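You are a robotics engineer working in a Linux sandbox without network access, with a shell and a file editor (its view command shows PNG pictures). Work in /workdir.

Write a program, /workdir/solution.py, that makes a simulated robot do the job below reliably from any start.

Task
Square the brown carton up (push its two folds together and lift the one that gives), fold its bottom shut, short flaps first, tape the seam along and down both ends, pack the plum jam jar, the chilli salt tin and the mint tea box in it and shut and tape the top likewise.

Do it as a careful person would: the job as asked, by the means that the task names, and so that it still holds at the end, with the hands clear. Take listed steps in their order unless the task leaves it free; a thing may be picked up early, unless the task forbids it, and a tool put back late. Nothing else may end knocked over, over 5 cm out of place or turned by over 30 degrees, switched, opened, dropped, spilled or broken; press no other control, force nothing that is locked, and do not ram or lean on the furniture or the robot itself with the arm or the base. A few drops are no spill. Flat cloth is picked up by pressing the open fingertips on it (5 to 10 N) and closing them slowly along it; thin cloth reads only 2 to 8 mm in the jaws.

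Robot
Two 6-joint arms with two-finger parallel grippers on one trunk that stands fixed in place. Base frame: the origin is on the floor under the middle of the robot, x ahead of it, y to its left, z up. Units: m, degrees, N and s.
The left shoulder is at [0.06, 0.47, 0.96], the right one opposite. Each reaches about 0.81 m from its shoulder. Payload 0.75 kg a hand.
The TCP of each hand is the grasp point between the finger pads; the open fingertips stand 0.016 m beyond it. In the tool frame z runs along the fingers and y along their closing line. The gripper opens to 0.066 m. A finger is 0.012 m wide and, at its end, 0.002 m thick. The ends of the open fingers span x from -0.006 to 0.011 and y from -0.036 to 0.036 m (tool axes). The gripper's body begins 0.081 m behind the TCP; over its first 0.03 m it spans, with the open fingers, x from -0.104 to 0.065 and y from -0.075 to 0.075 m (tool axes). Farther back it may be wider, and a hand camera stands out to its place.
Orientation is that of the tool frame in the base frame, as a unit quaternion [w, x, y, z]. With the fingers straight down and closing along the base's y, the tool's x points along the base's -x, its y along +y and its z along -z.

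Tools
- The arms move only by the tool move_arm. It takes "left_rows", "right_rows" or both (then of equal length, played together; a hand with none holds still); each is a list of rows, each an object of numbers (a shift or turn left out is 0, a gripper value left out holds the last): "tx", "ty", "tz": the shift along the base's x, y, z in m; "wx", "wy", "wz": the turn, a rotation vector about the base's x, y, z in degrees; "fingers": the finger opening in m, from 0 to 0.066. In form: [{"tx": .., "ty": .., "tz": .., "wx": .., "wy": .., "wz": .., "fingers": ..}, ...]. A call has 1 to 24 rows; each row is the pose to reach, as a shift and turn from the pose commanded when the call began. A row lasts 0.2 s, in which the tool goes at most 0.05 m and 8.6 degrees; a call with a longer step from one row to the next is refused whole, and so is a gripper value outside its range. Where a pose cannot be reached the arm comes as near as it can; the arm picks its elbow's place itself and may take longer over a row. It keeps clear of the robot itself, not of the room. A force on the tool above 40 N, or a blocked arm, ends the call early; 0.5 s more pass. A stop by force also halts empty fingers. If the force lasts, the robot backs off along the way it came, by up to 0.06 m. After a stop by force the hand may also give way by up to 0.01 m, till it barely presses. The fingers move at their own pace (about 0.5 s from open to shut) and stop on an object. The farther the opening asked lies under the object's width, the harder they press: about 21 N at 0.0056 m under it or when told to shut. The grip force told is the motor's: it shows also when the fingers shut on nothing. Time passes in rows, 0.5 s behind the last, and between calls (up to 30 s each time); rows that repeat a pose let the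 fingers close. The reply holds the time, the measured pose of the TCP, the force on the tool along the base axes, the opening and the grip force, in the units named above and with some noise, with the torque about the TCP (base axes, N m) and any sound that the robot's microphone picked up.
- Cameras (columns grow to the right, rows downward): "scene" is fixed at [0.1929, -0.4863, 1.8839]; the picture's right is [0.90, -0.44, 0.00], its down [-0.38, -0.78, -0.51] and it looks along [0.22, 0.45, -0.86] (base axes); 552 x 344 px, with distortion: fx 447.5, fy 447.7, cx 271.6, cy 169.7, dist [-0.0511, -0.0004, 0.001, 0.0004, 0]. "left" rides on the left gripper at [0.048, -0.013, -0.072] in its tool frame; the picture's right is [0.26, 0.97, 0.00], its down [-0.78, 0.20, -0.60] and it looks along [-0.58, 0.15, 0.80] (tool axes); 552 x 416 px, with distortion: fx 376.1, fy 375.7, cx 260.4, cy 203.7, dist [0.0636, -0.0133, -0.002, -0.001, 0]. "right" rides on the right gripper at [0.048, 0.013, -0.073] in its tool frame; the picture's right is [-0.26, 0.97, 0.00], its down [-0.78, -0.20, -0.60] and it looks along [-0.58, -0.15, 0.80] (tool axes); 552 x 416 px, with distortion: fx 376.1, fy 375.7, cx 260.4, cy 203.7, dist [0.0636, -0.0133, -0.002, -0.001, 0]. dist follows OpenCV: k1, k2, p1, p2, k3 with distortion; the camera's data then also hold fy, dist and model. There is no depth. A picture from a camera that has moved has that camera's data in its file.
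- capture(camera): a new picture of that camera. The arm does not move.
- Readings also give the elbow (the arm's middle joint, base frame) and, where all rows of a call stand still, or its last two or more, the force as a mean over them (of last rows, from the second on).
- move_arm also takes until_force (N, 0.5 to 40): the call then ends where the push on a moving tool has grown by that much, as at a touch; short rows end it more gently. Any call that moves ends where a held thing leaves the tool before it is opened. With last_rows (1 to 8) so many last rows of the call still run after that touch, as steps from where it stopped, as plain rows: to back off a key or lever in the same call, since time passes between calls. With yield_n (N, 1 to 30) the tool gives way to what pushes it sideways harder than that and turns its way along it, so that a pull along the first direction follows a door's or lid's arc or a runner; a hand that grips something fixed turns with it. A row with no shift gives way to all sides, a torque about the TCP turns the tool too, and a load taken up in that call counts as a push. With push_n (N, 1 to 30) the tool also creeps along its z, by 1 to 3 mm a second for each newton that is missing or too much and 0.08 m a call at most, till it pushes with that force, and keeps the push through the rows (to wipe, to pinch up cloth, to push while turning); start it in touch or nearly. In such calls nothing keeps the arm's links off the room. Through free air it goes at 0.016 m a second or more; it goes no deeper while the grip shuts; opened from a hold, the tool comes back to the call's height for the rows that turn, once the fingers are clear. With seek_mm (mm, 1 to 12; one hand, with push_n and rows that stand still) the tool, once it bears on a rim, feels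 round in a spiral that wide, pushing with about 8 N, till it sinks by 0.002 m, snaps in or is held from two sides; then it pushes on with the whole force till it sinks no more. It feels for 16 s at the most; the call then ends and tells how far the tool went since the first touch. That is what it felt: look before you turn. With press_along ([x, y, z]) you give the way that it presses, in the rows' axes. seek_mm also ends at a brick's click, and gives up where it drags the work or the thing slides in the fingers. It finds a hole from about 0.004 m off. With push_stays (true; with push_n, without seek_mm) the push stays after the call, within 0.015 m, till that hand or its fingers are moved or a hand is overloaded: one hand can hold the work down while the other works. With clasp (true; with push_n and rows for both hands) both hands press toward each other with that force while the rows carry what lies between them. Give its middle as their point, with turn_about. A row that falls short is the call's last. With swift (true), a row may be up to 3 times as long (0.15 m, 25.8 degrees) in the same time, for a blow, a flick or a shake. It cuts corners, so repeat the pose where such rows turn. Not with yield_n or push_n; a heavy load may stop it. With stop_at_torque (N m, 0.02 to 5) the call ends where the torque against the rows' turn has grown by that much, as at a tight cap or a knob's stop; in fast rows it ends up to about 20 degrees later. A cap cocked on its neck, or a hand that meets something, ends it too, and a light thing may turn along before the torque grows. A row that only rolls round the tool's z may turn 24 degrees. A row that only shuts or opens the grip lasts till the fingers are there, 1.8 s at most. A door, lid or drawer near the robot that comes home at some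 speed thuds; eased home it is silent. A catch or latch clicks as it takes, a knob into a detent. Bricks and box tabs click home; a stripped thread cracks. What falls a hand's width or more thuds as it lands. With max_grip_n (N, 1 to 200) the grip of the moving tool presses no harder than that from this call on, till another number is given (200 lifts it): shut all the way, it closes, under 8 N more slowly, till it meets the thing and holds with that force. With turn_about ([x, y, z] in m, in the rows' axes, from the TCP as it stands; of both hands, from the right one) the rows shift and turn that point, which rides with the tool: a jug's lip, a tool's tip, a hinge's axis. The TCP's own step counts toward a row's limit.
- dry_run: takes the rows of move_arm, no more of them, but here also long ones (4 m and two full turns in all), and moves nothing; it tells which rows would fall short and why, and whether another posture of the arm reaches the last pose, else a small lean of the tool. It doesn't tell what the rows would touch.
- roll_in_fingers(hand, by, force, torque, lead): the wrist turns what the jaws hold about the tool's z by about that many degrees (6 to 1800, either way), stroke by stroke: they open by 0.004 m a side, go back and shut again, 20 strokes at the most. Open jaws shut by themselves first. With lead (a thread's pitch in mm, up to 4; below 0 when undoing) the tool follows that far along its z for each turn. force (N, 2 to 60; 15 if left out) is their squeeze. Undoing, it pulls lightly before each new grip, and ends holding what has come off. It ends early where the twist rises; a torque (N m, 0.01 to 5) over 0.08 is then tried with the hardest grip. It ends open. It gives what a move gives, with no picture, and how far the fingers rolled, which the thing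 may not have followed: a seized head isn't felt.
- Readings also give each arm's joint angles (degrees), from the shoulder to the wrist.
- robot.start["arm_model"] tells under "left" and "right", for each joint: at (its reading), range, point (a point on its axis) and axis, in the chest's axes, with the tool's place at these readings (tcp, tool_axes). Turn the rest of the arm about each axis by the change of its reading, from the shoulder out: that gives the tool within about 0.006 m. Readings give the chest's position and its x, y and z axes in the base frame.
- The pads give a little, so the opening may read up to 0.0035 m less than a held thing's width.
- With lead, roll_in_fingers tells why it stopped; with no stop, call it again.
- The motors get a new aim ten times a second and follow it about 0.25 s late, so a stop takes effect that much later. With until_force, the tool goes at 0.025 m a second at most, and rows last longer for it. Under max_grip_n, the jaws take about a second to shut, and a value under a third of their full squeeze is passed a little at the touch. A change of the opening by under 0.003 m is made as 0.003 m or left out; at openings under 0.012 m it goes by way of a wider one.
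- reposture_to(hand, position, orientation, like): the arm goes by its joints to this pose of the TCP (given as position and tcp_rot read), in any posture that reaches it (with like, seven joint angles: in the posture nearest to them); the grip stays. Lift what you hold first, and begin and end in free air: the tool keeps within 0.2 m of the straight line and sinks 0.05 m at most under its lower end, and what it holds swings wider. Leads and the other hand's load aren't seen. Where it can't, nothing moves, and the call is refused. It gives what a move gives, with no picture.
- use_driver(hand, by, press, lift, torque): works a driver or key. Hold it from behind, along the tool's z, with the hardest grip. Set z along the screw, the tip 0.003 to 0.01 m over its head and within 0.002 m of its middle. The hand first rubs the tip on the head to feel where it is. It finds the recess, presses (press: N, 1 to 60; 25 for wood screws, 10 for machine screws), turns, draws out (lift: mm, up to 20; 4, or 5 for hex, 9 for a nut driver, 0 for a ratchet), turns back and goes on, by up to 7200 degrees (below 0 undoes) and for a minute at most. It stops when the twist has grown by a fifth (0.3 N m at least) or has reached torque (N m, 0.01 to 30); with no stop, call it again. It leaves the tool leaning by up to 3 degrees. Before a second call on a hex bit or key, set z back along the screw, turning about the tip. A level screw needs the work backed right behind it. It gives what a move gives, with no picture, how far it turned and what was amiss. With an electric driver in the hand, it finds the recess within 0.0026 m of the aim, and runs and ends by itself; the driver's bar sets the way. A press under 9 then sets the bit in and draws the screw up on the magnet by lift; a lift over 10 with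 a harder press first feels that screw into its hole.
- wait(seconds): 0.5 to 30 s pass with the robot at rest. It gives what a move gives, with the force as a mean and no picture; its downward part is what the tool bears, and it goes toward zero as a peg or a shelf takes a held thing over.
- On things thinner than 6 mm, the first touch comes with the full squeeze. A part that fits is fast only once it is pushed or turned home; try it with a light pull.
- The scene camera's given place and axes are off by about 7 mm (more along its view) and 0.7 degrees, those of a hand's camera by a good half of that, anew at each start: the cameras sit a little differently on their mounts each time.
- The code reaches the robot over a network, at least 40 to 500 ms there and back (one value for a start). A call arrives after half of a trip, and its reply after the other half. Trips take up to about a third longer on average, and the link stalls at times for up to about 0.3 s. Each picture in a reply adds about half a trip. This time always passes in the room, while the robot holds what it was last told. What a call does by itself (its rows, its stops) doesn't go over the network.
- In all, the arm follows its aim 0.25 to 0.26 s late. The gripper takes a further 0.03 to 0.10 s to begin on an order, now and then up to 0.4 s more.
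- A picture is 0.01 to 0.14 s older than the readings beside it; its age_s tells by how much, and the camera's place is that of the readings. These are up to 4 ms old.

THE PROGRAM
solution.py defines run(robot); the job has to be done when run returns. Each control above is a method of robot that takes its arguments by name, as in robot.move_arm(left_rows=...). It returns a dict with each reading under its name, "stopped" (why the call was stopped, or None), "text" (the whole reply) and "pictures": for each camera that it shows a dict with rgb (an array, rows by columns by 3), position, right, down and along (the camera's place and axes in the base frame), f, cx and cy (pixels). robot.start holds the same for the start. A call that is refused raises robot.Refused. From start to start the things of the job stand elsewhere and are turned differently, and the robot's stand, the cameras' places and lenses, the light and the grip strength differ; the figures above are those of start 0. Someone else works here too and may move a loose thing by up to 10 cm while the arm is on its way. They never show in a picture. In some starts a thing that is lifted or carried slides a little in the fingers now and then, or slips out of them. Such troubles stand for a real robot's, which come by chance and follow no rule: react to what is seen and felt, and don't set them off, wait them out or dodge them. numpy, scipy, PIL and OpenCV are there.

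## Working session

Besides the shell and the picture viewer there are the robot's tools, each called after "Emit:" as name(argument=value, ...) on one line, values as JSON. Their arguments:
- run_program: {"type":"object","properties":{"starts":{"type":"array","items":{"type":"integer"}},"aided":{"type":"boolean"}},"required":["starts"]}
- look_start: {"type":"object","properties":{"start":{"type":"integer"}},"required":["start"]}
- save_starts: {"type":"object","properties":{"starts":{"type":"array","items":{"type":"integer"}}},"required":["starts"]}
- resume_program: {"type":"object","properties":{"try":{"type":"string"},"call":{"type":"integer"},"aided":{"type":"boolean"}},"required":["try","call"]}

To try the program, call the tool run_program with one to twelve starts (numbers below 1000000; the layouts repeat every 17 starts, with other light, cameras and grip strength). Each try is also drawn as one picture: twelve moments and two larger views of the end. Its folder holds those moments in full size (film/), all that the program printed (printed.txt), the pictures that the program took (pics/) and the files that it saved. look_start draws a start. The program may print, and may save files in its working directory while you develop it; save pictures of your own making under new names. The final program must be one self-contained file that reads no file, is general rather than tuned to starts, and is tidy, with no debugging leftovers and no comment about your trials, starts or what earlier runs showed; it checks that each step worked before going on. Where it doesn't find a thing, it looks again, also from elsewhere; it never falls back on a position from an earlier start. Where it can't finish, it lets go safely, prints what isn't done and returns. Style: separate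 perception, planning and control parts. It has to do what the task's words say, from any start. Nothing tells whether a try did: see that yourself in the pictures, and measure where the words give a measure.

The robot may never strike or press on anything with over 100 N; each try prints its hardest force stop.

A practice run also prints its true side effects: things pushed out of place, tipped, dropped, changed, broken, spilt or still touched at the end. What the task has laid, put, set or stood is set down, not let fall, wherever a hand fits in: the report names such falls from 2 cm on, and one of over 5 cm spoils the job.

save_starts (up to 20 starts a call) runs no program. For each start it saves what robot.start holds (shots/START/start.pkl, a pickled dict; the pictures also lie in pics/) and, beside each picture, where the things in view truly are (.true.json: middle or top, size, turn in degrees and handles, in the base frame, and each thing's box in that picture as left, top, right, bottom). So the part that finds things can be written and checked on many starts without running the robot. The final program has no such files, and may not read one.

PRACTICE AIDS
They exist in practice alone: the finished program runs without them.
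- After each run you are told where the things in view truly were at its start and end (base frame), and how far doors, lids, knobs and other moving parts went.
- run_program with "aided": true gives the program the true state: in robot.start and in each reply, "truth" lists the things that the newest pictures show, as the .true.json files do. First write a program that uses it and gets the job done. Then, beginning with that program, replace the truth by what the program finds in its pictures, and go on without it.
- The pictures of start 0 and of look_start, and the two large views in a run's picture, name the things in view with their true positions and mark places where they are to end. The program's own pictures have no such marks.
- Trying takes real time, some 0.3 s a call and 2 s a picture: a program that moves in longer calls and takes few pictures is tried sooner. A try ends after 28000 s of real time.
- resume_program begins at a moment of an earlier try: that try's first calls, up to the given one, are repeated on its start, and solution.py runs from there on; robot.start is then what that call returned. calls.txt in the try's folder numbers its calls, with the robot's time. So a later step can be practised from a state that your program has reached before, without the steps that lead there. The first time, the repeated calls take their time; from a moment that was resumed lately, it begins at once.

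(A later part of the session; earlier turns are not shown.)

```bash
cd /workdir; grep -n "def shut_bottom" src/f_job.py; sed -n 312,356p src/f_job.py; cat src/e_control.py; cat dev/harness.py dev/ed.py
```

```text
301:    def shut_bottom(self):
        for angle in np.linspace(start, 60, 5)[1:]:
            arms.follow([both(lambda hand: folding_long(carton, hand, angle))], speed=0.012,
                        push=both(lambda hand: flap_push(carton, hand, angle)))
        arms.follow([{LEFT: folding_long(carton, LEFT, left, radius=0.055), RIGHT: folding_long(carton, RIGHT, right)}
                     for left, right in ((75, 64), (90, 68))],
                    speed=0.008, push={LEFT: -11 * Z, RIGHT: flap_push(carton, RIGHT, 68)})
        self.lay_bar(carton)

    def shut_top(self):
        """The right hand holds the short flaps down till the inner long flap covers them."""
        arms = self.arms
        straddle = max(self.carton.upper[2:]) < 25
        if straddle:
            self.tuck_short_top()
        carton = self.carton
        start = min(carton.upper[INNER], 40)
        self.travel({LEFT: shifted(self.long_hover(carton, LEFT), 0.03 * Z)})
        arms.move(LEFT, self.long_hover(carton, LEFT))
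        arms.settle(LEFT)
        arms.move(LEFT, *(folding_long(carton, LEFT, angle, radius=np.interp(angle, [30, 60], [0.06, 0.04]))
                          for angle in np.linspace(start, 75, 9)), speed=0.012, push=-2 * Z)
        self.cartons = [replace(carton, upper=(90, 90, 50, carton.upper[OUTER]), play=(0, 0, 48, 48))]
        if straddle:
            arms.shift({RIGHT: carton.axes @ vec(0.012, -0.004, 0.04)}, speed=0.012)
            arms.move(RIGHT, shifted(arms.goal(RIGHT), carton.axes @ vec(0.04, -0.04, 0.075))._replace(opening=0.0))
        arms.move(LEFT, *(folding_long(carton, LEFT, angle, radius=0.052) for angle in (80, 90)), speed=0.012, push=-7 * Z)
        self.travel({RIGHT: shifted(self.long_hover(carton, RIGHT), 0.05 * Z)})
        arms.move(RIGHT, self.long_hover(carton, RIGHT))
        arms.settle(RIGHT)
        for angle in np.linspace(min(carton.upper[OUTER], 40), 68, 5)[1:]:
            arms.move(RIGHT, folding_long(carton, RIGHT, angle), speed=0.012, push=flap_push(carton, RIGHT, angle))
        self.lay_bar(carton)

    def tuck_short_top(self):
        arms = self.arms

        def hover(carton):
            return tucking(carton, min(*carton.upper[:2], 40), 0.02)

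        self.approach_carton(lambda carton: raised(hover(carton), 0.045))
        carton = self.carton
        arms.follow([hover(carton)])
        arms.settle(LEFT, RIGHT)
        self.cartons = [replace(carton, upper=(60, 60, *carton.upper[2:]), play=(48, 48, 8, 8))]
        arms.follow([tucking(carton, angle) for angle in np.linspace(min(*carton.upper[:2], 40), 104, 10)],


# ======================================================================================
# Control
# ======================================================================================

FRICTION = vec(0.2, 0.7, 0.4, 0.2, 0.14, 0.33)      # degrees by which each joint trails its aim
STIFFNESS = vec(100, 250, 250, 58, 120, 28)        # N m for a radian


def sag(hand, q):
    """How far the arm's own weight turns each joint, with the opposite sign."""
    _, R, joints, axes = chain(hand, q)
    upper, fore, tool = rz(-SIDE[hand] * q[0]) @ ry(q[1]), unit(joints[3] - joints[2]), R[:, 2]
    levers = np.array([0 * Z, 1.13 * upper[:, 2] + 0.12 * upper[:, 0] + 0.52 * fore + 0.2 * tool,
                       0.53 * fore + 0.1 * tool, 0.64 * tool - 0.06 * R[:, 0], 0.33 * tool - 0.04 * R[:, 0], 0 * Z])
    return (axes * np.cross(levers, Z)).sum(1)


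@dataclass
class Arm:
    """What an arm was last told, and what is known of its errors and its load."""
    hand: str
    goal: np.ndarray                    # true joint angles aimed at
    opening: float
    offsets: np.ndarray                 # true less read joint angles
    way: np.ndarray                     # the way each joint last moved, from -1 to 1
    bias: np.ndarray                    # correction learnt in this posture
    base: np.ndarray                    # true less modelled place of the whole arm
    push: np.ndarray                    # force that it is meant to exert
    load: Load = NO_LOAD
    sent: Pose = None                   # pose last commanded

    def command(self):
        """Pose to command so that the soft arm comes to rest at its goal and exerts its push."""
        q, R, weight = self.goal, forward(self.hand, self.goal).R, self.load.weight * Z
        moment = np.cross(R @ self.load.centre, weight) + np.cross(R @ self.load.contact, self.push)
        give = np.degrees(jacobian(self.hand, q).T @ np.r_[weight + self.push, moment] / STIFFNESS)
        return forward(self.hand, q - self.offsets + sag(self.hand, q) + FRICTION * self.way + self.bias + give)


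class Arms:
    """Moves both arms by true poses."""

    def __init__(self, robot):
        self.robot, self.reply, self.heard = robot, robot.start, ""
        self.arm = {hand: Arm(hand, self.read(hand), OPEN, *np.zeros((3, 6)), *np.zeros((2, 3))) for hand in SIDE}
        for arm in self.arm.values():
            arm.sent = arm.command()

    def read(self, hand):
        return np.delete(self.reply[hand + "_joint angles"], 2)

    def joints(self, hand):
        return self.read(hand) + self.arm[hand].offsets

    def width(self, hand):
        return self.reply[hand + "_gripper_width"]

    def force(self, hand):
        return vec(*self.reply[hand + "_contact_force"])

    def pose(self, hand):
        return shifted(forward(hand, self.joints(hand), self.width(hand)), self.arm[hand].base)

    def goal(self, hand):
        return shifted(forward(hand, self.arm[hand].goal, self.arm[hand].opening), self.arm[hand].base)

    def lack(self, hand):
        """From where a hand is to where it is meant to be."""
        return self.goal(hand).p - self.pose(hand).p

    def parts(self, hand):
        arm = self.arm[hand]
        return [part + arm.base for part in arm_parts(hand, self.joints(hand), self.width(hand), arm.load.parts)]

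    def set_errors(self, hand, offsets, base):
        arm = self.arm[hand]
        arm.goal, arm.offsets, arm.base = arm.goal + offsets - arm.offsets, offsets, base

    def carry(self, hand, load):
        self.arm[hand].load = load

    def note(self, reply):
        self.reply = reply
        self.heard += "".join(line for line in reply["text"].split("\n") if line.startswith("heard"))

    def wait(self, seconds):
        self.note(self.robot.wait(seconds=seconds))

    def play(self, rows, push=None, **options):
        """Sends rows of (joint angles, opening), split where a row would be too long. A push builds up gently."""
        orders = []
        state = {hand: replace(self.arm[hand]) for hand in rows[0]}
        changes = {hand: (push or {}).get(hand, 0 * Z) - arm.push for hand, arm in state.items()}
        ramp = 1 + int(max(map(np.linalg.norm, changes.values())) / 3)
        for number, row in enumerate(rows + rows[-1:] * (ramp - len(rows))):
            before, state = state, {hand: replace(arm) for hand, arm in state.items()}
            for hand, arm in state.items():
                q, arm.opening = row[hand]
                arm.way, arm.goal = np.clip(arm.way + (q - arm.goal) / 0.15, -1, 1), q
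                arm.push = arm.push + changes[hand] / ramp * (number < ramp)
                arm.sent = arm.command()
            count = 1 + int(max(max(np.linalg.norm(arm.sent.p - before[hand].sent.p) / 0.048,
                                    np.linalg.norm(to_rotvec(arm.sent.R @ before[hand].sent.R.T)) / 8.3)
                                for hand, arm in state.items()))
            orders += [{hand: replace(arm, sent=between(before[hand].sent, arm.sent, index / count))
                        for hand, arm in state.items()} for index in range(1, count + 1)]
        for first in range(0, len(orders), 21):
            self.send(orders[first:first + 21], options)

    def send(self, orders, options):
        keys = ("tx", "ty", "tz", "wx", "wy", "wz", "fingers")
        rows = {}
        for hand in orders[0]:
            origin = self.arm[hand].sent
            rows[hand + "_rows"] = [
                dict(zip(keys, map(float, (*arm.sent.p - origin.p, *to_rotvec(arm.sent.R @ origin.R.T), arm.opening))))
                for arm in (order[hand] for order in orders)]
        self.note(self.robot.move_arm(**rows, **options))
        self.arm.update(orders[-1])
        if self.reply["stopped"] or "out of reach" in self.reply["text"]:
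            for hand in orders[0]:
                arm = self.arm[hand]
                arm.goal, arm.push = self.joints(hand), 0 * Z
                arm.sent = arm.command()
            raise Trouble(f"a move was cut short: {self.reply['stopped'] or 'out of reach'}")

    def follow(self, steps, speed=0.035, turn=7, push=None, **options):
        """Takes the hands through steps of poses, at so many metres and degrees a row."""
        start = {hand: self.arm[hand].goal for hand in steps[0]}
        steps = [{hand: shifted(pose, -self.arm[hand].base) for hand, pose in step.items()} for step in steps]
        self.play(sample_motion(start, steps, speed, turn), push, **options)

    def move(self, hand, *poses, push=None, **options):
        self.follow([{hand: pose} for pose in poses], push=None if push is None else {hand: push}, **options)

    def shift(self, shifts, **options):
        self.follow([{hand: shifted(self.goal(hand), shift) for hand, shift in shifts.items()}], **options)

    def grip(self, hands, opening, **options):
        self.play([{hand: (self.arm[hand].goal, opening) for hand in hands}], **options)

    def settle(self, *hands):
        """Works off what the joints lack of their aim. For free air only."""
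        for _ in range(3):
            late = [hand for hand in hands if np.linalg.norm(self.lack(hand)) > 0.0015]
            if not late:
                return
            for hand in late:
                arm = self.arm[hand]
                lack = arm.goal - self.joints(hand)
                lack[np.abs(lack) < 0.06] = 0
                arm.way = np.where(lack, np.sign(lack), arm.way)
                arm.bias = np.clip(arm.bias + 0.8 * lack, -0.8, 0.8)
            self.play([{hand: (self.arm[hand].goal, self.arm[hand].opening) for hand in late}])

    def reposture(self, hand, q):
        """Goes to joint angles by an absolute command, after which the commanded pose is known again."""
        arm = replace(self.arm[hand], goal=q, way=np.sign(q - self.arm[hand].goal), bias=np.zeros(6), push=0 * Z)
        sent = arm.command()
        x, y, z, w = map(float, Rotation.from_matrix(sent.R).as_quat())
        self.note(self.robot.reposture_to(hand=hand, position=sent.p.tolist(), orientation=[w, x, y, z],
                                          like=np.insert(q, 2, 0).tolist()))
        self.arm[hand] = replace(arm, sent=sent)
        if self.reply["stopped"]:
            raise Trouble(f"a move was cut short: {self.reply['stopped']}")

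    def posture(self, hand, pose, flipped=False):
        return postures(hand, reachable(hand, shifted(pose, -self.arm[hand].base)))[flipped]

    def travel(self, targets, boxes):
        """Takes each hand round the boxes to a pose or to joint angles."""
        ends = {hand: self.posture(hand, end) if isinstance(end, Pose) else end for hand, end in targets.items()}
        bodies = {hand: Body(arm.goal, getattr(targets.get(hand), "opening", arm.opening), arm.load)
                  for hand, arm in self.arm.items()}
        for rows in plan_travel(bodies, ends, ROOM + boxes):
            for hand in rows[0]:
                self.arm[hand].bias = np.zeros(6)
            self.play(rows)


# ---- development harness ----
import pickle, traceback, glob, os, time, sys, functools
np.set_printoptions(precision=4, suppress=True, linewidth=250)
DEV = open('dev.txt', 'w', buffering=1)
def log(*a): print(*a, file=DEV)
def mm(v): return '[' + ' '.join('%.0f' % (1000 * x) for x in v) + ']'
def ints(v): return '[' + ' '.join('?' if x is None else '%.0f' % x for x in v) + ']'
def true_carton(T, like):
    g = lambda n: T.get('brown carton ' + n)
    l, r, f = g('left wall'), g('right wall'), T.get('brown carton')
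    if not (l or r): return None
    w, sign = (l, 1) if l else (r, -1)
    if w['centre'][2] < .755:
        yaw = heading(-vec(*w['axis'])); return Flat(vec(*w['centre'][:2], TABLE) - rz(yaw) @ vec(0, .105 * sign, 0), yaw)
    if l and r: a, b = vec(*l['centre']), vec(*r['centre']); c = (a + b) / 2; yaw = wrap(heading(a - b) - 90)
    elif f: yaw = wrap(f['yaw'] + 90); c = vec(*w['centre']) - rz(yaw) @ Y * .107 * sign
    else: return None
    l = w
    att = 'lying' if abs(l['axis'][2]) < .7 else 'upright' if l['axis'][2] * UPSIGN > 0 else 'bottom up'
    names = dict(lying=('bottom', 'top', ('left', 'right', 'front', 'back')), upright=('top', 'bottom', ('left', 'right', 'back', 'front')))
    up, lo, ws = names['upright' if att == 'upright' else 'lying']
    fl = lambda e, d: tuple((g(f'{w} {e} flap') or {}).get('now', x if like else None) for w, x in zip(ws, d))
    sh = (90 - l['now']) * (-1 if att == 'upright' else 1)
    return Carton(c, yaw, att, sh, fl(up, getattr(like, 'upper', (0,) * 4)), fl(lo, getattr(like, 'lower', (0,) * 4)), getattr(like, 'play', (0,) * 4))
UPSIGN = -1
def true_gun(T):
    g = T.get('red tape gun')
    if g: return Gun(vec(*g['centre']) + rz(g['yaw']) @ vec(.1415, -.0505, 0), g['yaw'])
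def true_item(T, i):
    if i.name in T: return Standing(vec(*T[i.name]['centre'][:2], T[i.name]['foot_top_z'][1]), wrap(T[i.name]['yaw'], 90), i)
def show(t):
    if t is None: return 'None'
    s = f'{mm(t.centre)} {t.yaw:.1f}'
    return s + (f' {t.attitude[:3]} {t.shear:.0f} {ints(t.upper)}' if isinstance(t, Carton) else '')
class Rec:
    def __init__(s, robot):
        s.r = robot; s.start = robot.start; s.Refused = robot.Refused; s.log = []; s.truth = {}; s.fresh = {}; s.calls = 0; s.last = robot.start; s.job = None; s.where = []; s.shown = ''; s.see(robot.start)
    def see(s, r):
        if r.get('truth'): s.fresh.update({t['name']: t for t in r['truth']}); s.truth.update(s.fresh); s.tc = true_carton(s.fresh, None) or getattr(s, 'tc', None)
    def __getattr__(s, name):
        def call(**k):
            try: r = getattr(s.r, name)(**k)
            except s.Refused as e: log('   REFUSED', name, e); s.calls += 1; raise
            s.calls += 1
            if name == 'capture':
                s.see(r); p = r['pictures'][k['camera']]
                s.log.append(dict(camera=k['camera'], picture={a: b for a, b in p.items() if a != 'rgb'}, jpg=cv2.imencode('.png', p['rgb'])[1], reply={a: b for a, b in s.last.items() if a not in ('pictures', 'truth')}, truth=r.get('truth'), where='/'.join(s.where), state=state(s.job)))
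            else:
                s.last = r; s.fresh = {}; s.see(r)
                odd = [l[:170] for l in r['text'].split('\n') if not l.startswith(('left_', 'right_', 'chest', 't:', 'left joints', 'right joints', 'stops so'))]
                s.odd = ' '.join(odd).replace('heard: ', '')
                if odd and name != 'move_arm': log('   !', r['t'], odd)
            return r
        return call
    def save(s): pickle.dump(s.log, open('log.pkl', 'wb'))
def state(j):
    with np.printoptions(precision=9, threshold=10 ** 9, linewidth=10 ** 6):
        return repr((dict((k, v) for k, v in vars(j).items() if k not in ('arms', 'eyes', 'robot')), {h: replace(a, load=a.load._replace(parts=())) for h, a in j.arms.arm.items()}, j.eyes.errors))
def restore(j, text, reply):
    d, j.arms.arm, j.eyes.errors = eval(text, dict(globals(), array=np.array, Hold=lambda **k: HANGING if 'swing' in k else Hold(**k))); vars(j).update(d); j.arms.reply = reply
    if j.hold: j.arms.carry(LEFT, gun_load(j.hold))
STATES = []
def traced(name, f):
    @functools.wraps(f)
    def g(s, *a, **k):
        r = s.arms.robot; r.where.append(name)
        STATES.append((r.calls, '/'.join(r.where), state(s), {a: b for a, b in s.arms.reply.items() if a not in ('pictures', 'truth')}))
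        log(f'> {r.calls} t={s.arms.reply["t"]:.0f} {"/".join(r.where)} pic {len(r.log)}')
        try: return f(s, *a, **k)
        except Trouble as e:
            if not hasattr(e, 'told'): e.told = 1; log('TROUBLE', name, e)
            raise
        finally: r.where.pop()
    return g
QUIET = ('steps', 'obstacles', 'expect', 'travel', 'step_aside', 'locate', 'approach', 'approach_carton', 'roll', 'roller', 'correct_roller', 'set_hold', 'at_work', 'long_hover', 'see_carton', 'see_gun', 'see_thing', 'attempt')
for cls in (Bench, Job):
    for n_, f_ in list(vars(cls).items()):
        if callable(f_) and not n_.startswith('_') and n_ not in QUIET: setattr(cls, n_, traced(n_, f_))
def true_roller(j):
    r = j.arms.robot; g = r.fresh.get('red tape gun'); c = getattr(r, 'tc', None)
    if not g or not isinstance(c, Carton): return None
    o = vec(*c.centre[:2], c.centre[2] + .0505); C = c.axes.T @ (vec(*g['centre']) - o); H = c.axes.T @ (vec(*g['handles'][0]) - o); d = H - C
    lam = np.degrees(np.arctan2(d[1], d[2])) - 10.3; G = rx(-lam) @ np.column_stack([-Z, -Y, -X]); p = C + G @ vec(.1415, -.0505, 0); p[0] = C[0] + (C[0] - H[0]) * 1.45
    return p, lam, g['tilt']
def gunstate(j):
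    t = true_roller(j); r = j.arms.reply; tau = jacobian(LEFT, j.arms.read(LEFT)).T @ np.r_[r['left_contact_force'], r['left_ft_torque']]
    return (f"TRUE {mm(t[0])} lean {t[1]:.0f} tilt {t[2]}" if t else '') + f' t6 {tau[5]:.2f} push{ints(j.arms.arm[LEFT].push @ j.carton.axes)}'
_send = Arms.send
def send(s, orders, options):
    try: _send(s, orders, options)
    finally:
        if WATCH: s.robot.see(s.robot.r.capture(camera=SCENE)); s.robot.calls += 1
        f = sys._getframe(1)
        while f and f.f_code.co_name in ('play', 'follow', 'move', 'shift', 'grip', 'settle', 'travel', 'roll', 'step_aside'): last = f.f_code.co_name; f = f.f_back
        j = s.robot.job; c = true_carton(s.robot.fresh, None); taping = j.hold and not any('_gun' in w for w in s.robot.where)
        log(f'   {s.robot.calls} {f.f_code.co_name} {last} n{len(orders)}', *[f'{h[0].upper()} lack{mm(s.lack(h))} ' + (f'w{1000 * s.width(h):.1f}' if taping else f'F{ints(s.force(h))} w{1000 * s.width(h):.0f}') for h in SIDE if h in orders[0]],
            'roller ' + mm(j.roller()) + ' ' + gunstate(j) if taping else '', '| ' + show(c) if c and show(c) != s.robot.shown else '', '!' + s.robot.odd if s.robot.odd else '')
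        s.robot.shown = show(c) if c else s.robot.shown
        STATES.append((s.robot.calls, '.', state(j), {a: b for a, b in s.reply.items() if a not in ('pictures', 'truth')}))
Arms.send = send
_locate = Bench.locate
def locate(s, name, find, guesses, hands, spare):
    r = s.arms.robot; shares = []; t0 = time.process_time(); n0 = len(r.log)
    def spy(*a):
        out = find(*a); shares.append(round(float(out[1]), 2)); return out
    try: found = _locate(s, name, spy, guesses, hands, spare)
    except Trouble:
        found = None
        if not SUBST: log(f'  = {name} pics {n0}.. shares {shares} NOT FOUND'); raise
    g = guesses[0]; T = r.fresh
    true = true_carton(T, found or g) if name == 'carton' else true_gun(T) if name == 'tape gun' else true_item(T, g.item)
    bad = true is not None and (found is None or type(found) != type(true) or np.linalg.norm((found.centre - true.centre)[:2]) > .012 or getattr(found, 'attitude', 0) != getattr(true, 'attitude', 0)
                                or ((not isinstance(true, Standing) or true.item.square) and abs(wrap(found.yaw - true.yaw, 90 if isinstance(true, Standing) else 360)) > 6)
                                or (isinstance(true, Carton) and np.abs(np.subtract(found.upper, true.upper)).max() > 20))
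    log(f'  = {name} pics {n0}.. shares {shares} cpu {time.process_time() - t0:.1f} found {show(found)} true {show(true)}', 'BAD' * bool(bad))
    if bad and SUBST:
        if isinstance(true, Carton): true = replace(true, centre=vec(*true.centre[:2], (found or g).centre[2] if (found or g).attitude == true.attitude else MIDDLE_HEIGHT[true.attitude]))
        return true
    if found is None: raise Trouble(name + ' not found')
    return found
Bench.locate = locate
def spy(name, text):
    f = globals()[name]
    def g(*a):
        out = f(*a); log('  =', name, text(a, out)); return out
    globals()[name] = g
spy('find_roller', lambda a, o: f'{mm(o[0] - a[1])} {o[1]:.2f}')
spy('find_seam', lambda a, o: f'{1000 * (o[0].centre - a[1].centre) @ a[1].axes[:, 0]:.1f} {o[0].yaw - a[1].yaw:.1f} {o[1]:.2f}')
spy('find_bare', lambda a, o: {k: int(v) for k, v in o.items()})
SUBST, RESUME, CODE, WATCH = False, None, None, False
_run, _init = run, Job.__init__
def init(s, robot): _init(s, robot); robot.job = s
Job.__init__ = init
def run(robot):
    r = Rec(robot)
    try:
        if RESUME:
            j = Job(r) if 'left_joint angles' in r.start else None
            calls, where, text, reply = [x for x in pickle.load(open(glob.glob(f'/workdir/runs/{RESUME[0]}/states.pkl')[0], 'rb')) if x[0] == RESUME[1]][-1]
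            if j is None: r.start = r.last = reply; j = Job(r)
            restore(j, text.replace(', sure=True', '').replace(', sure=False', ''), reply); r.calls = calls; CODE(j)
        elif CODE: CODE(Job(r))
        else: _run(r)
    except Exception as e:
        log(traceback.format_exc() if not isinstance(e, Trouble) else repr(e)); print('EXC', '/'.join(f.name for f in traceback.extract_tb(e.__traceback__) if f.name != 'g'), repr(e))
    r.save(); pickle.dump(STATES, open('states.pkl', 'wb'))
def from_step(j, name):
    names = [n for n, _ in j.steps()]
    for n, step in j.steps()[next(i for i, n in enumerate(names) if name in n):]:
        if not j.attempt(n, step): return
def sub(path, a, b, count=1):
    s=open(path).read(); assert a in s, (path, a[:60]); open(path,'w').write(s.replace(a,b,count))
def cut(path, a, b, new):
    s=open(path).read(); i=s.index(a); j=s.index(b,i); open(path,'w').write(s[:i]+new+s[j:])
A,B,C1,C,D1,D,E_,F=['/workdir/src/'+n+'.py' for n in 'a_geometry b_models c_perception c_perception2 d_planning d_planning2 e_control f_job'.split()]
H='/workdir/dev/harness.py'
```

```bash
cd /workdir; cat src/b_models.py; cat src/c_perception2.py
```

```text
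# ======================================================================================
# Models of the robot's body and of the things
# ======================================================================================

TABLE = 0.74                            # height of the table top
BOARD = 0.0035                          # thickness of the card
FLAP = 0.075                            # from a flap's crease to its free edge
HALF_LONG, HALF_SHORT = 0.107, 0.077    # from the carton's middle to its walls
LONG_CREASE, SHORT_CREASE = 0.0485, 0.0445
FLAT_TOP = 0.752                        # upper face of the flat carton
MIDDLE_HEIGHT = {"lying": 0.819, "bottom up": 0.864, "upright": 0.7905}
ROLLER = 0.0115                         # radius of the tape gun's roller
TRAY = 0.744                            # floor of the tray that the things stand on
GUN_HEIGHT = 0.769                      # middle plane of the gun as it lies on the table

# A tint is how much redder than green, and greener than blue, a thing's top is than the table.
Item = namedtuple("Item", "name half height square grip tint")
ITEMS = (Item("plum jam jar", 0.025, 0.062, False, 15.0, (-0.04, 0.18)),
         Item("chilli salt tin", 0.0255, 0.052, False, 12.0, (0.18, 0.36)),
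         Item("mint tea box", 0.026, 0.066, True, 8.0, (-0.49, 0.14)))

ROOM = [Box(vec(0.6, 0, TABLE - 0.05), np.eye(3), vec(0.6, 1.0, 0.05)),     # the table
        Box(vec(0, 0, 0.733), np.eye(3), vec(0.18, 0.6, 0.1))]              # the robot's deck


def finger_points():
    """Outline of one finger from its inner face, in tool axes."""
    return np.array([(x, y, z)
                     for z in np.arange(TIP, -0.079, -0.0078)
                     for x in np.linspace(np.interp(-z, [-TIP, 0.05], [-0.003, -0.028]),
                                          np.interp(-z, [-TIP, 0.035, 0.045], [0.006, 0.018, 0.028]), 3)
                     for y in (np.interp(-z, [-TIP, 0.05], [0, 0.005]),
                               np.interp(-z, [-TIP, 0.028, 0.045], [0.002, 0.022, 0.026]))])


FINGER = finger_points()
HAND_PARTS = [box_outline(vec(*low), vec(*high), 0.014) for low, high in (
    ((-0.020, -0.078, -0.100), (0.020, 0.078, -0.078)),     # rail
    ((0.045, -0.034, -0.094), (0.066, 0.034, -0.072)),      # camera
    ((-0.120, -0.025, -0.143), (-0.065, 0.025, -0.098)),    # outrigger
    ((-0.065, -0.020, -0.110), (0.045, 0.020, -0.090)),     # bracket
    ((-0.030, -0.032, -0.215), (0.030, 0.032, -0.100)))]    # wrist
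LINK = box_outline(vec(-0.03, -0.035, 0), vec(0.03, 0.035, 0.3), 0.03)

# The gun's axes: origin in the roller, x from the handle to the roller, y towards the roll.
GUN_ROLL = vec(-0.105, 0.06, 0)
GUN_BOXES = [Box(GUN_ROLL, np.eye(3), vec(0.048, 0.048, 0.029)),
             Box(vec(-0.23, 0.0335, 0), np.eye(3), vec(0.065, 0.012, 0.017)),
             Box(vec(-0.025, 0.008, 0), np.eye(3), vec(0.036, 0.018, 0.029))]
GUN_PARTS = [box_outline(box.centre - box.half, box.centre + box.half, 0.014) for box in GUN_BOXES]


def arm_parts(hand, q, opening, carried=()):
    """Convex sets of points that outline an arm and what it carries (given in tool axes)."""
    p, R, joints, axes = chain(hand, q)
    finger = FINGER + opening / 2 * Y
    parts = [p + part @ R.T for part in (finger, finger * (1, -1, 1), *HAND_PARTS, *carried)]
    for start, end in ((joints[2], joints[3]), (joints[1], joints[2])):
        parts.append(start + LINK @ frame(end - start, np.cross(axes[1], end - start)).T)
    return parts


@dataclass(frozen=True)
class Thing:
    """Something that lies on the table, with its place and turn."""
    centre: np.ndarray
    yaw: float

    @property
    def axes(self):
        return rz(self.yaw)

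    def point(self, *local):
        return self.centre + self.axes @ vec(*local)


@dataclass(frozen=True)
class Flat(Thing):
    """The flat carton, from the middle of its outline at table height: x along the tube, folds at y = +-0.18."""
    attitude = "flat"

    def boxes(self):
        return [Box(self.point(0, 0, 0.006), self.axes, vec(0.1235, 0.18, 0.006))]


@dataclass(frozen=True)
class Gun(Thing):
    """The tape gun on the table, from its roller."""

    def boxes(self):
        return [Box(self.point(*box.centre), self.axes, box.half) for box in GUN_BOXES]


# How the gun hangs in the left hand once it has swung down in the fingers: its roller and its axes, in tool axes.
Hold = namedtuple("Hold", "roller axes")
HANGING_AXES = (ry(-51) @ DOWN @ rz(180)).T
HANGING = Hold(HANGING_AXES @ vec(0.203, -0.0325, 0.005), HANGING_AXES)


@dataclass(frozen=True)
class Standing(Thing):
    """One of the things to pack, from the middle of its top."""
    item: Item = None

    def boxes(self):
        half = vec(self.item.half, self.item.half, self.item.height / 2)
        return [Box(self.centre - half[2] * Z, self.axes, half)]


FAR, NEAR, INNER, OUTER = range(4)      # the walls at +y, -y, -x and +x of a standing carton


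@dataclass(frozen=True)
class Carton(Thing):
    """The squared carton, from its middle. Standing, its seam runs along y; lying, its tube runs along x."""
    attitude: str = "lying"
    shear: float = 0.0                  # how far its corners are from square
    upper: tuple = (0, 0, 0, 0)         # how far each flap is folded in; when lying, those at -x
    lower: tuple = (0, 0, 0, 0)
    play: tuple = (0, 0, 0, 0)          # how far each upper flap may be from that angle
    taped: bool = False                 # whether tape may hide the upper seam

    @property
    def top(self):
        """Outer face of the shut upper flaps."""
        return self.centre[2] + LONG_CREASE + 0.002

    def on_top(self, across, along, height=0.0):
        return self.point(across, along, LONG_CREASE + 0.002 + height)

    def panels(self):
        """The four walls, the four upper flaps and the four lower flaps."""
        axes = self.axes @ ry(-90) if self.attitude == "lying" else self.axes
        across = vec(cosd(self.shear), -sind(self.shear), 0)
        walls = ((HALF_LONG * Y, across, HALF_SHORT, SHORT_CREASE), (-HALF_LONG * Y, -across, HALF_SHORT, SHORT_CREASE),
                 (-HALF_SHORT * across, Y, HALF_LONG, LONG_CREASE), (HALF_SHORT * across, -Y, HALF_LONG, LONG_CREASE))
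        boxes = []

        def add(middle, along, up, half_width, half_height):
            boxes.append(Box(self.centre + axes @ middle, axes @ np.column_stack([along, up, np.cross(along, up)]),
                             vec(half_width, half_height, BOARD / 2)))

        for middle, along, half_width, crease in walls:
            add(middle, along, Z, half_width, crease)
        for end, angles in ((Z, self.upper), (-Z, self.lower)):
            for (middle, along, half_width, crease), angle in zip(walls, angles):
                up = end * cosd(angle) + np.cross(along, Z) * sind(angle)
                add(middle + crease * end + FLAP / 2 * up, along, up, half_width - 0.005, FLAP / 2)
        return boxes

    boxes = panels

    def flap_point(self, wall, angle, radius, off=0.0, along=0.0):
        """Point by an upper flap at that angle: so far from its crease, off its outer face and along it."""
        out, reach, crease = ((Y, HALF_LONG, SHORT_CREASE), (-Y, HALF_LONG, SHORT_CREASE),
                              (-X, HALF_SHORT, LONG_CREASE), (X, HALF_SHORT, LONG_CREASE))[wall]
        return self.point(*(out * (reach - radius * sind(angle) + off * cosd(angle))
                            + Z * (crease + radius * cosd(angle) + off * sind(angle))
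                            + (X if wall in (FAR, NEAR) else Y) * along))


def gun_edges():
    """Rims of the roll, its core and the roller, and the edges of the handle."""
    rim = GUN_ROLL + 0.024 * Z
    segments = (circle_segments(rim, 0.0535, STEP, 20) + circle_segments(rim, 0.0363, DARK_LINE, 20)
                + circle_segments(0.024 * Z, 0.0125, STEP, 6))
    segments += [((-0.288, y, z), (-0.172, y, z), STEP) for y in (0.023, 0.044) for z in (0.0155, -0.0155)]
    segments += [((x, 0.026, 0.014), (x, 0.041, 0.014), STEP) for x in (-0.294, -0.167)]
    return line_edges(segments, BOLD)


GUN_EDGES = gun_edges()
GUN_RED = (0.74, -0.11)
GUN_RED_SPOTS = np.array([vec(x, 0.0335, 0.015) for x in np.linspace(-0.28, -0.18, 6)]
                         + [GUN_ROLL + rz(turn) @ vec(0.024, 0, 0.024) for turn in range(0, 360, 60)])


def gun_shape(gun):
    handle = gun.boxes()[1]
    return placed(GUN_EDGES, gun.centre, gun.axes), [handle._replace(half=handle.half - 0.002)]


def top_shape(thing):
    """Rim of the top of a thing to pack."""
    half = thing.item.half
    sides = [(rz(turn) @ vec(half, -half, 0), rz(turn) @ vec(half, half, 0), STEP) for turn in range(0, 360, 90)]
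    rim = line_edges(sides if thing.item.square else circle_segments(0 * Z, half, STEP), BOLD)
    return placed(rim, thing.centre, thing.axes), ()


def panel_edges(faces, ticks):
    """Sides and end of a panel whose half sizes are one, on some of its faces."""
    def spread(count):
        return (np.arange(count) + 0.5) * 2 / count - 1

    rows = [(vec(side, up, face), Y, STEP, FAINT) for face in faces for side in (-1, 1) for up in spread(6)]
    rows += [(vec(along, 1, face), X, STEP, FAINT) for face in faces for along in spread(ticks)]
    return Edges(*map(np.array, zip(*rows)))


WALL_EDGES, FLAP_EDGES = panel_edges((-1,), 12), panel_edges((-1, 1), 12)


def panel_shape(box, edges):
    return placed(edges._replace(points=edges.points * box.half), box.centre, box.axes)


def carton_shape(carton):
    boxes = carton.panels()
    parts = [panel_shape(box, WALL_EDGES if index < 4 else FLAP_EDGES) for index, box in enumerate(boxes)]
    edges = Edges(*map(np.concatenate, zip(*parts)))
    if carton.taped:
        local = (edges.points - carton.centre) @ carton.axes
        edges = picked(edges, (np.abs(local[:, 0]) > 0.028) | (local[:, 2] < 0))
    return edges, boxes


def shifts_within(radius, step):
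    grid = table_grid((-radius, -radius), (radius, radius), step)
    return grid[np.linalg.norm(grid, axis=1) <= radius + 1e-6]


def best_fit(fits):
    return max(fits, key=lambda fit: fit[1])


def find_near(views, shape, thing, radius, turn):
    """The thing within that many metres and degrees of where it was, and how well the views confirm it."""
    step = float(np.clip(radius / 8, 0.004, 0.008))
    guesses = search(views, shape, thing, shifts_within(radius, step), np.linspace(-turn, turn, 2 * round(turn / 4) + 1),
                     step, 2 if radius < 0.05 else 5)
    return best_fit(fit_pose(views, shape, guess, (12, 8, 6, 4)) for guess in guesses)


def likeness(views, tint, spots, places):
    """How well the views show a tint at all of some spots round each of many places, from 0 to 1."""
    total, count = 0, 1e-3
    for view in views:
        points = places[:, None] + spots
        red, green = np.moveaxis(view.tints(points) - tint, -1, 0)
        seen = view.sees(points.reshape(-1, 3)).reshape(red.shape)
        total += (seen * np.exp(-((red - 0.3 * green) / (0.11 + 0.15 * abs(tint[0]))) ** 2 - (green / 0.4) ** 2)).sum(1)
        count += seen.sum(1)
    return total / np.maximum(count, len(spots) / 2)


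def find_gun(views, gun, radius, turn):
    """The tape gun, by its red parts and its edges, within that many metres and degrees of where it was."""
    def redness(gun, shifts):
        return likeness(views, GUN_RED, GUN_RED_SPOTS @ gun.axes.T, gun.centre + shifts) ** 2

    step = float(np.clip(radius / 8, 0.004, 0.008))
    shifts, turns = shifts_within(radius, step), np.arange(-turn, turn + 1, 4.0)
    guesses = search(views, gun_shape, gun, shifts, turns, step, 3,
                     np.array([redness(nudged(gun, (0, 0, angle)), shifts) for angle in turns]))
    fits = [fit_pose(views, gun_shape, guess, (14, 10, 6, 4)) for guess in guesses]
    return best_fit((found, min(share, redness(found, np.zeros((1, 3)))[0] * 2)) for found, share in fits)


def find_standing(views, thing, radius):
    """A thing to pack, by its tint and its rim, within that many metres of where it was."""
    def alike(places):
        return likeness(views, thing.item.tint, np.array([rz(turn) @ X * 0.018 for turn in range(0, 360, 30)]), places)

    step = 0.004 if radius < 0.15 else 0.006
    shifts = shifts_within(radius, step)
    turns = np.arange(-45, 45, 7.5) if thing.item.square else np.zeros(1)
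    guesses = search(views, top_shape, thing, shifts, turns, step, 4, alike(thing.centre + shifts))
    fits = [fit_pose(views, top_shape, guess, (14, 10, 6, 4)) for guess in guesses]
    return best_fit((found, share * alike(found.centre[None])[0] ** 0.3) for found, share in fits)


def bent(carton, values):
    """The carton nudged by three values, sheared by the fourth, and with its upper flaps turned by the rest."""
    shear = carton.shear + values[3]
    rise = HALF_SHORT * (cosd(shear) - cosd(carton.shear)) * (carton.attitude == "lying")
    moved = nudged(carton, values)
    return replace(moved, centre=moved.centre + rise * Z, shear=shear, upper=tuple(carton.upper + values[4:]))


def scan_flaps(views, carton):
    """The carton with each upper flap at the angle, within its play, that the views bear out best."""
    maps = [view.edge_maps(max(1.5, 0.003 * view.scale(carton.centre)), FAINT) for view in views]

    def score(option):
        boxes = option.panels()
        edges = panel_shape(boxes[4 + wall], FLAP_EDGES)
        seen = [picked(edges, view.sees(edges.points, boxes)) for view in views]
        return sum(edge_scores(*parts, np.zeros((1, 3)))[0] for parts in zip(views, maps, seen) if len(parts[2].points))

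    for wall in (INNER, OUTER, FAR, NEAR):
        turns = sorted(np.arange(-carton.play[wall], carton.play[wall] + 1, 4.0), key=abs)
        carton = max((bent(carton, np.eye(8)[4 + wall] * turn) for turn in turns), key=score)
    return carton


def find_carton(views, carton, radius):
    """The carton, flat or squared, within that many metres of where it was, and how well the views confirm it."""
    turn = 8 if radius < 0.05 else 40
    if carton.attitude == "flat":
        return find_near(views, flat_shape, carton, radius, turn)
    carton = scan_flaps(views, find_near(views, carton_shape, carton, radius, turn)[0])
    values, _, counts = fit_edges(views, lambda values: carton_shape(bent(carton, values)),
                                  vec(0.01, 0.01, 4, 4, *np.clip(carton.play, 0.5, 5)), (10, 8, 6, 4))
    return bent(carton, values), counts[:, 0].sum() / max(counts[:, 1].sum(), 100)


def find_roller(view, roller, axes):
    """The roller, by the leading half of its black end, level with where it is thought to be; and how sure that is."""
    rim = np.array([rz(turn) @ X for turn in range(-170, 11, 12)]) @ axes.T
    light = view.log.mean(2)
    for radius, step, width in ((0.022, 0.002, 0.0022), (0.004, 0.0005, 0.001)):
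        places = roller + shifts_within(radius, step)
        inner, outer = (view.camera.project(places[:, None] - 0.026 * axes[:, 2] + rim * (0.011 + side * width))
                        for side in (-1, 1))
        seen = sample(light, inner) > 1
        scores = (np.clip((sample(light, outer) - sample(light, inner)) / 0.7, 0, 1) * seen).mean(1)
        roller = places[scores.argmax()]
    return roller, scores.max()


def find_seam(view, carton):
    """The shut carton, moved onto its dark seam and turned along its inner edge in a close view; and how sure that is."""
    def lines(turn, across, width):
        line = np.outer(np.arange(-0.09, 0.09, 0.004), rz(turn) @ Y) + vec(across, -0.02, 0)
        points = carton.on_top(0, 0) + (line + np.add.outer(shifts, (-width, 0, width))[..., None, None] * X) @ carton.axes.T
        pixels = view.camera.project(points)
        return np.moveaxis(sample(view.log, pixels), 1, 0), sample(view.free, pixels).min(1) > 0.99

    shifts, fits = np.arange(-0.02, 0.02, 0.0003), []
    for turn in np.arange(-6, 6.1, 0.5):
        (before, on, after), _ = lines(turn, 0, 0.0012)
        seam = np.clip((np.minimum(before, after) - on).mean(-1) / 0.3, 0, 1).sum(1)
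        (before, _, after), seen = lines(turn, -HALF_SHORT - 0.0015, 0.002)
        edge = (np.clip(np.linalg.norm(after - before, axis=-1) / 0.25, 0, 1) * seen).sum(1)
        scores = seam + 0.5 * maximum_filter1d(edge, 81)
        middle = carton.point(*vec(shifts[scores.argmax()], -0.02, 0) + rz(turn) @ Y * 0.02)
        fits.append((replace(carton, centre=middle, yaw=carton.yaw + turn), scores.max(), seam[scores.argmax()] / 4))
    return best_fit(fits)[::2]


def find_bare(views, carton):
    """Which spots of the tape's path have the colour of the card on either side of it, in all views."""
    wall, depths = HALF_LONG + BOARD / 2, (0.018, 0.03, 0.042)
    parts = {"near end": [(-wall, -depth) for depth in depths], "far end": [(wall, -depth) for depth in depths],
             "near half": [(-along, 0) for along in np.arange(0.01, 0.1, 0.02)],
             "far half": [(along, 0) for along in np.arange(0.01, 0.1, 0.02)]}
    body = Box(carton.centre, carton.axes, vec(HALF_SHORT, HALF_LONG, LONG_CREASE))

    def unlike(view, spot):
        points = np.array([carton.on_top(side * across, *spot) for side in (-1, 1) for across in (0.008, 0.014, 0.036, 0.042)])
        colours = sample(view.log, view.camera.project(points)).reshape(2, 2, 2, 3).mean(2)
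        change = colours[:, 0] - colours[:, 1]
        return (np.linalg.norm(np.diff(change), axis=1) + 0.2 * np.abs(change.mean(1))).min() * view.sees(points, [body]).all()

    return {part: sum(max(unlike(view, spot) for view in views) < 0.045 for spot in spots) for part, spots in parts.items()}


class Eyes:
    """Takes pictures and knows the errors of the cameras."""

    def __init__(self, robot, arms):
        self.robot, self.arms = robot, arms
        self.errors = {name: np.zeros(len(spread)) for name, spread in ERROR_SPREAD.items()}

    def view(self, name, hiding=SIDE):
        picture = self.robot.capture(camera=name)["pictures"][name]
        parts = [part for hand in hiding for part in self.arms.parts(hand)]
        return View(name, picture, None if name == SCENE else self.arms.read(name), self.errors[name], parts)

    def views(self, hands):
        return [self.view(name) for name in (SCENE, *hands)]
```

```bash
cd /workdir; sed -n 298,316p src/f_job.py; cat dev/lib.py; cat dev/m1.py; ls runs | tail -8
```

```text
    def long_hover(self, carton, hand):
        return folding_long(carton, hand, min(carton.upper[LONG_FLAP[hand]], 40), 0.026)

    def shut_bottom(self):
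        """Folds the long flaps from both sides at once, since the empty carton would slide."""
        arms = self.arms
        if max(self.carton.upper[2:]) < 25 and min(self.carton.upper[:2]) < 65:
            self.fold_short_bottom()
        self.approach_carton(lambda carton: both(lambda hand: shifted(self.long_hover(carton, hand), 0.04 * Z)))
        carton = self.carton
        arms.follow([both(lambda hand: self.long_hover(carton, hand))])
        arms.settle(LEFT, RIGHT)
        start = min(*carton.upper[2:], 40)
        self.cartons = [replace(carton, upper=(90, 90, 50, 50), play=(0, 0, 48, 48))]
        for angle in np.linspace(start, 60, 5)[1:]:
            arms.follow([both(lambda hand: folding_long(carton, hand, angle))], speed=0.012,
                        push=both(lambda hand: flap_push(carton, hand, angle)))
        arms.follow([{LEFT: folding_long(carton, LEFT, left, radius=0.055), RIGHT: folding_long(carton, RIGHT, right)}
                     for left, right in ((75, 64), (90, 68))],
import glob,pickle,json,os,sys,time
for f in sorted(glob.glob('/workdir/src/[a-f]_*.py')): exec(compile(open(f).read(),f,'exec'))
np.set_printoptions(precision=3,suppress=True,linewidth=200)
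def truths(n):
    T={}
    for f in glob.glob(f'/workdir/shots/{n}/pics/*.true.json'):
        t=json.load(open(f)); T.update({a['name']:a for a in (t if isinstance(t,list) else t['things'])})
    return T
def true_flat(T):
    for k,d in (('back wall',-.075),('left wall',.105),('right wall',-.105)):
        w=T.get('brown carton '+k)
        if w:
            yaw=heading(-vec(*w['axis'])); return Flat(vec(*w['centre'][:2],TABLE)-rz(yaw)@vec(0,d,0),yaw)
def true_gun(T):
    g=T.get('red tape gun')
    if g: return Gun(vec(*g['centre'])+rz(g['yaw'])@vec(.1415,-.0505,0),g['yaw'])
def true_items(T):
    return {i.name:Standing(vec(*T[i.name]['centre'][:2],T[i.name]['foot_top_z'][1]),wrap(T[i.name]['yaw'],90),i) for i in ITEMS if i.name in T}
def save(ims,cols=3,scale=1.,out='/workdir/tmp/m.png'):
    ims=[cv2.resize(np.ascontiguousarray(i),None,fx=scale,fy=scale,interpolation=cv2.INTER_CUBIC if scale>1 else cv2.INTER_AREA) for i in ims]
    h=max(i.shape[0] for i in ims); w=max(i.shape[1] for i in ims); W=np.zeros((h*((len(ims)+cols-1)//cols),w*min(cols,len(ims)),3),'u1')
    for k,i in enumerate(ims): W[k//cols*h:k//cols*h+i.shape[0],k%cols*w:k%cols*w+i.shape[1]]=i if i.ndim==3 else i[...,None]
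    cv2.imwrite(out,W[...,::-1])
def start(n): return pickle.load(open(f'/workdir/shots/{n}/start.pkl','rb'))
def load(run):
    L=pickle.load(open(glob.glob(f'/workdir/runs/{run}*/log.pkl')[0],'rb'))
    for v in L: v['picture']['rgb']=cv2.imdecode(v.pop('jpg'),1); v['T']={t['name']:t for t in v['truth'] or []}
    return L
ERR0={LEFT:np.zeros(15),RIGHT:np.zeros(15),'scene':np.zeros(6)}
def mkview(v,E=ERR0):
    r=v['reply']; q={h:np.delete(r[h+'_joint angles'],2) for h in SIDE}
    parts=[p for h in SIDE for p in arm_parts(h,q[h]+E[h][6:12],r[h+'_gripper_width'])]
    w=View(v['camera'],v['picture'],q.get(v['camera']),E[v['camera']],parts); w.rgb=v['picture']['rgb']; return w
def draw(w,edges=None,boxes=(),k=1,col=(0,255,0)):
    im=cv2.resize(w.rgb,None,fx=k,fy=k,interpolation=cv2.INTER_CUBIC); m=cv2.resize(w.free,None,fx=k,fy=k)<.5; im[m]=im[m]*.7+vec(0,0,70)
    if edges is not None:
        for u in w.camera.project(edges.points[w.sees(edges.points,boxes)]): cv2.circle(im,tuple(np.round((u+.5)*k-.5).astype(int)),1,col,-1)
    return im if w.name=='scene' else im[::-1,::-1]
def startview(n,cam='scene'):
    s=start(n); return mkview(dict(camera=cam,picture=s['pictures'][cam],reply=s))
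RUNS62=(102,105,109,110,113,117)
def load62(n):
    L=load(f'062_start{n}'); E=pickle.load(open(f'/workdir/tmp/E{n}.pkl','rb')); T={}
    for v in L: T.update(v['T'])
    return L,E,T
def st(v): return eval(v['state'].replace(', sure=True','').replace(', sure=False',''),dict(globals(),array=np.array))
def lview(v):
    d,arms,E=st(v); return mkview(v,E)
def pics(run,idx,cols=3,scale=1.):
    L=load(run); save([L[i]['picture']['rgb'] if L[i]['camera']=='scene' else L[i]['picture']['rgb'][::-1,::-1] for i in idx],cols,scale); return L
exec(open('/workdir/dev/lib.py').read()); exec(open('/workdir/dev/mock2.py').read())
import inspect, traceback
def stack(): return [f.function for f in inspect.stack(0)]
class Mock3(Mock):
    def __init__(s,n): super().__init__(n); s.held={h:0 for h in SIDE}; s.worst={}; s.job=None; s.calls=0
    def move_arm(s,**k):
        st=stack(); name=next((f for f in st[1:] if hasattr(Job,f) and f not in('travel','roll','approach','approach_carton','step_aside','__init__')),'?')+('/t' if 'travel' in st else '')
        if 'max_grip_n' in k:
            if 'take_gun' in st: s.held[LEFT]=.021
            elif 'pack' in st: s.held[RIGHT]=.05
        n=len(k.get('left_rows') or k.get('right_rows')); assert n<=24
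        o=dict(s.cmd)
        for i in range(n):
            for h in SIDE:
                if not k.get(h+'_rows'): continue
                r=k[h+'_rows'][i]
                c=Pose(o[h].p+vec(r['tx'],r['ty'],r['tz']),from_rotvec([r['wx'],r['wy'],r['wz']])@o[h].R,0); assert 0<=r['fingers']<=.066
                assert np.linalg.norm(c.p-s.cmd[h].p)<.05 and np.linalg.norm(to_rotvec(c.R@s.cmd[h].R.T))<8.6
                s.cmd[h]=c; q=nearest_posture(h,c,s.q[h])
                if r['fingers']>s.held[h]: s.held[h]=0
                s.w[h]=max(r['fingers'],s.held[h])
                if np.abs(q-s.q[h]).max()>20: print('  jump',name,h,s.q[h].round(),q.round())
                s.q[h]=q
            s.check(name)
        s.calls+=1
        r=s.rep(.2*n+.6); r['text']='heard: rip rip snap'; return r
    def check(s,name):
        j=s.job; P={h:np.concatenate(arm_parts(h,s.q[h]-sag(h,s.q[h]),s.w[h],j.arms.arm[h].load.parts)) for h in SIDE}
        d={'hands':cKDTree(P[LEFT]).query(P[RIGHT],distance_upper_bound=.05)[0].min()}
        for h in SIDE:
            d['deck'+h[0]]=box_distance(P[h],ROOM[1]).min(); d['back'+h[0]]=box_distance(P[h],LEAFLET).min(); d['joint'+h[0]]=joint_margin(s.q[h])/400
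            if j.gun is not None:
                if not j.hold and 'gun' not in name: d['gun'+h[0]]=clearance([P[h]],j.gun.boxes())
                if j.things and 'pack' not in name: d['things'+h[0]]=clearance([P[h]],[b for t in j.things.values() for b in t.boxes()])
                if 'gun' in name or 'pack' in name or 'check' in name: d['carton'+h[0]]=clearance([P[h]],j.carton.boxes())
        for k,v in d.items():
            if v<s.worst.get((name,k),.012): s.worst[name,k]=v
class MJob(Job):
    def survey(s):
        T=truths(s.n); s.travel(both(lambda h:PARKED)); s.cartons=[true_flat(T)]; s.gun=true_gun(T); ti=true_items(T); s.things={i:ti[i.name] for i in ITEMS}
    def locate(s,name,find,guesses,hands,spare): return guesses[0]
find_roller=lambda v,r,a:(r,1); find_seam=lambda v,c:(c,1); find_bare=lambda v,c:{}
_fs=find_standing; find_standing=lambda views,thing,radius:(thing,1)
Eyes.view=lambda s,name,hiding=0:None
if os.path.exists('/workdir/dev/m1_extra.py'): exec(open('/workdir/dev/m1_extra.py').read())
for n in map(int,sys.argv[1:]):
    r=Mock3(n); j=MJob(r); j.n=n; r.job=j; t=time.time(); times=[]
    try:
        for name,step in j.steps(): step(); times.append(round(r.r['t']))
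    except Exception as e:
        print(n,'FAIL',name,repr(e),[f'{f.name}:{f.lineno}' for f in traceback.extract_tb(e.__traceback__)][1:])
    print(n,'t',times,'calls',r.calls,'cpu %.0f'%(time.time()-t),{f'{a}:{b}':round(v*1000) for (a,b),v in r.worst.items()})
073_start9
074_start0
074_start4
074_start7
074_start9
075_start4
075_start7
075_start9
```

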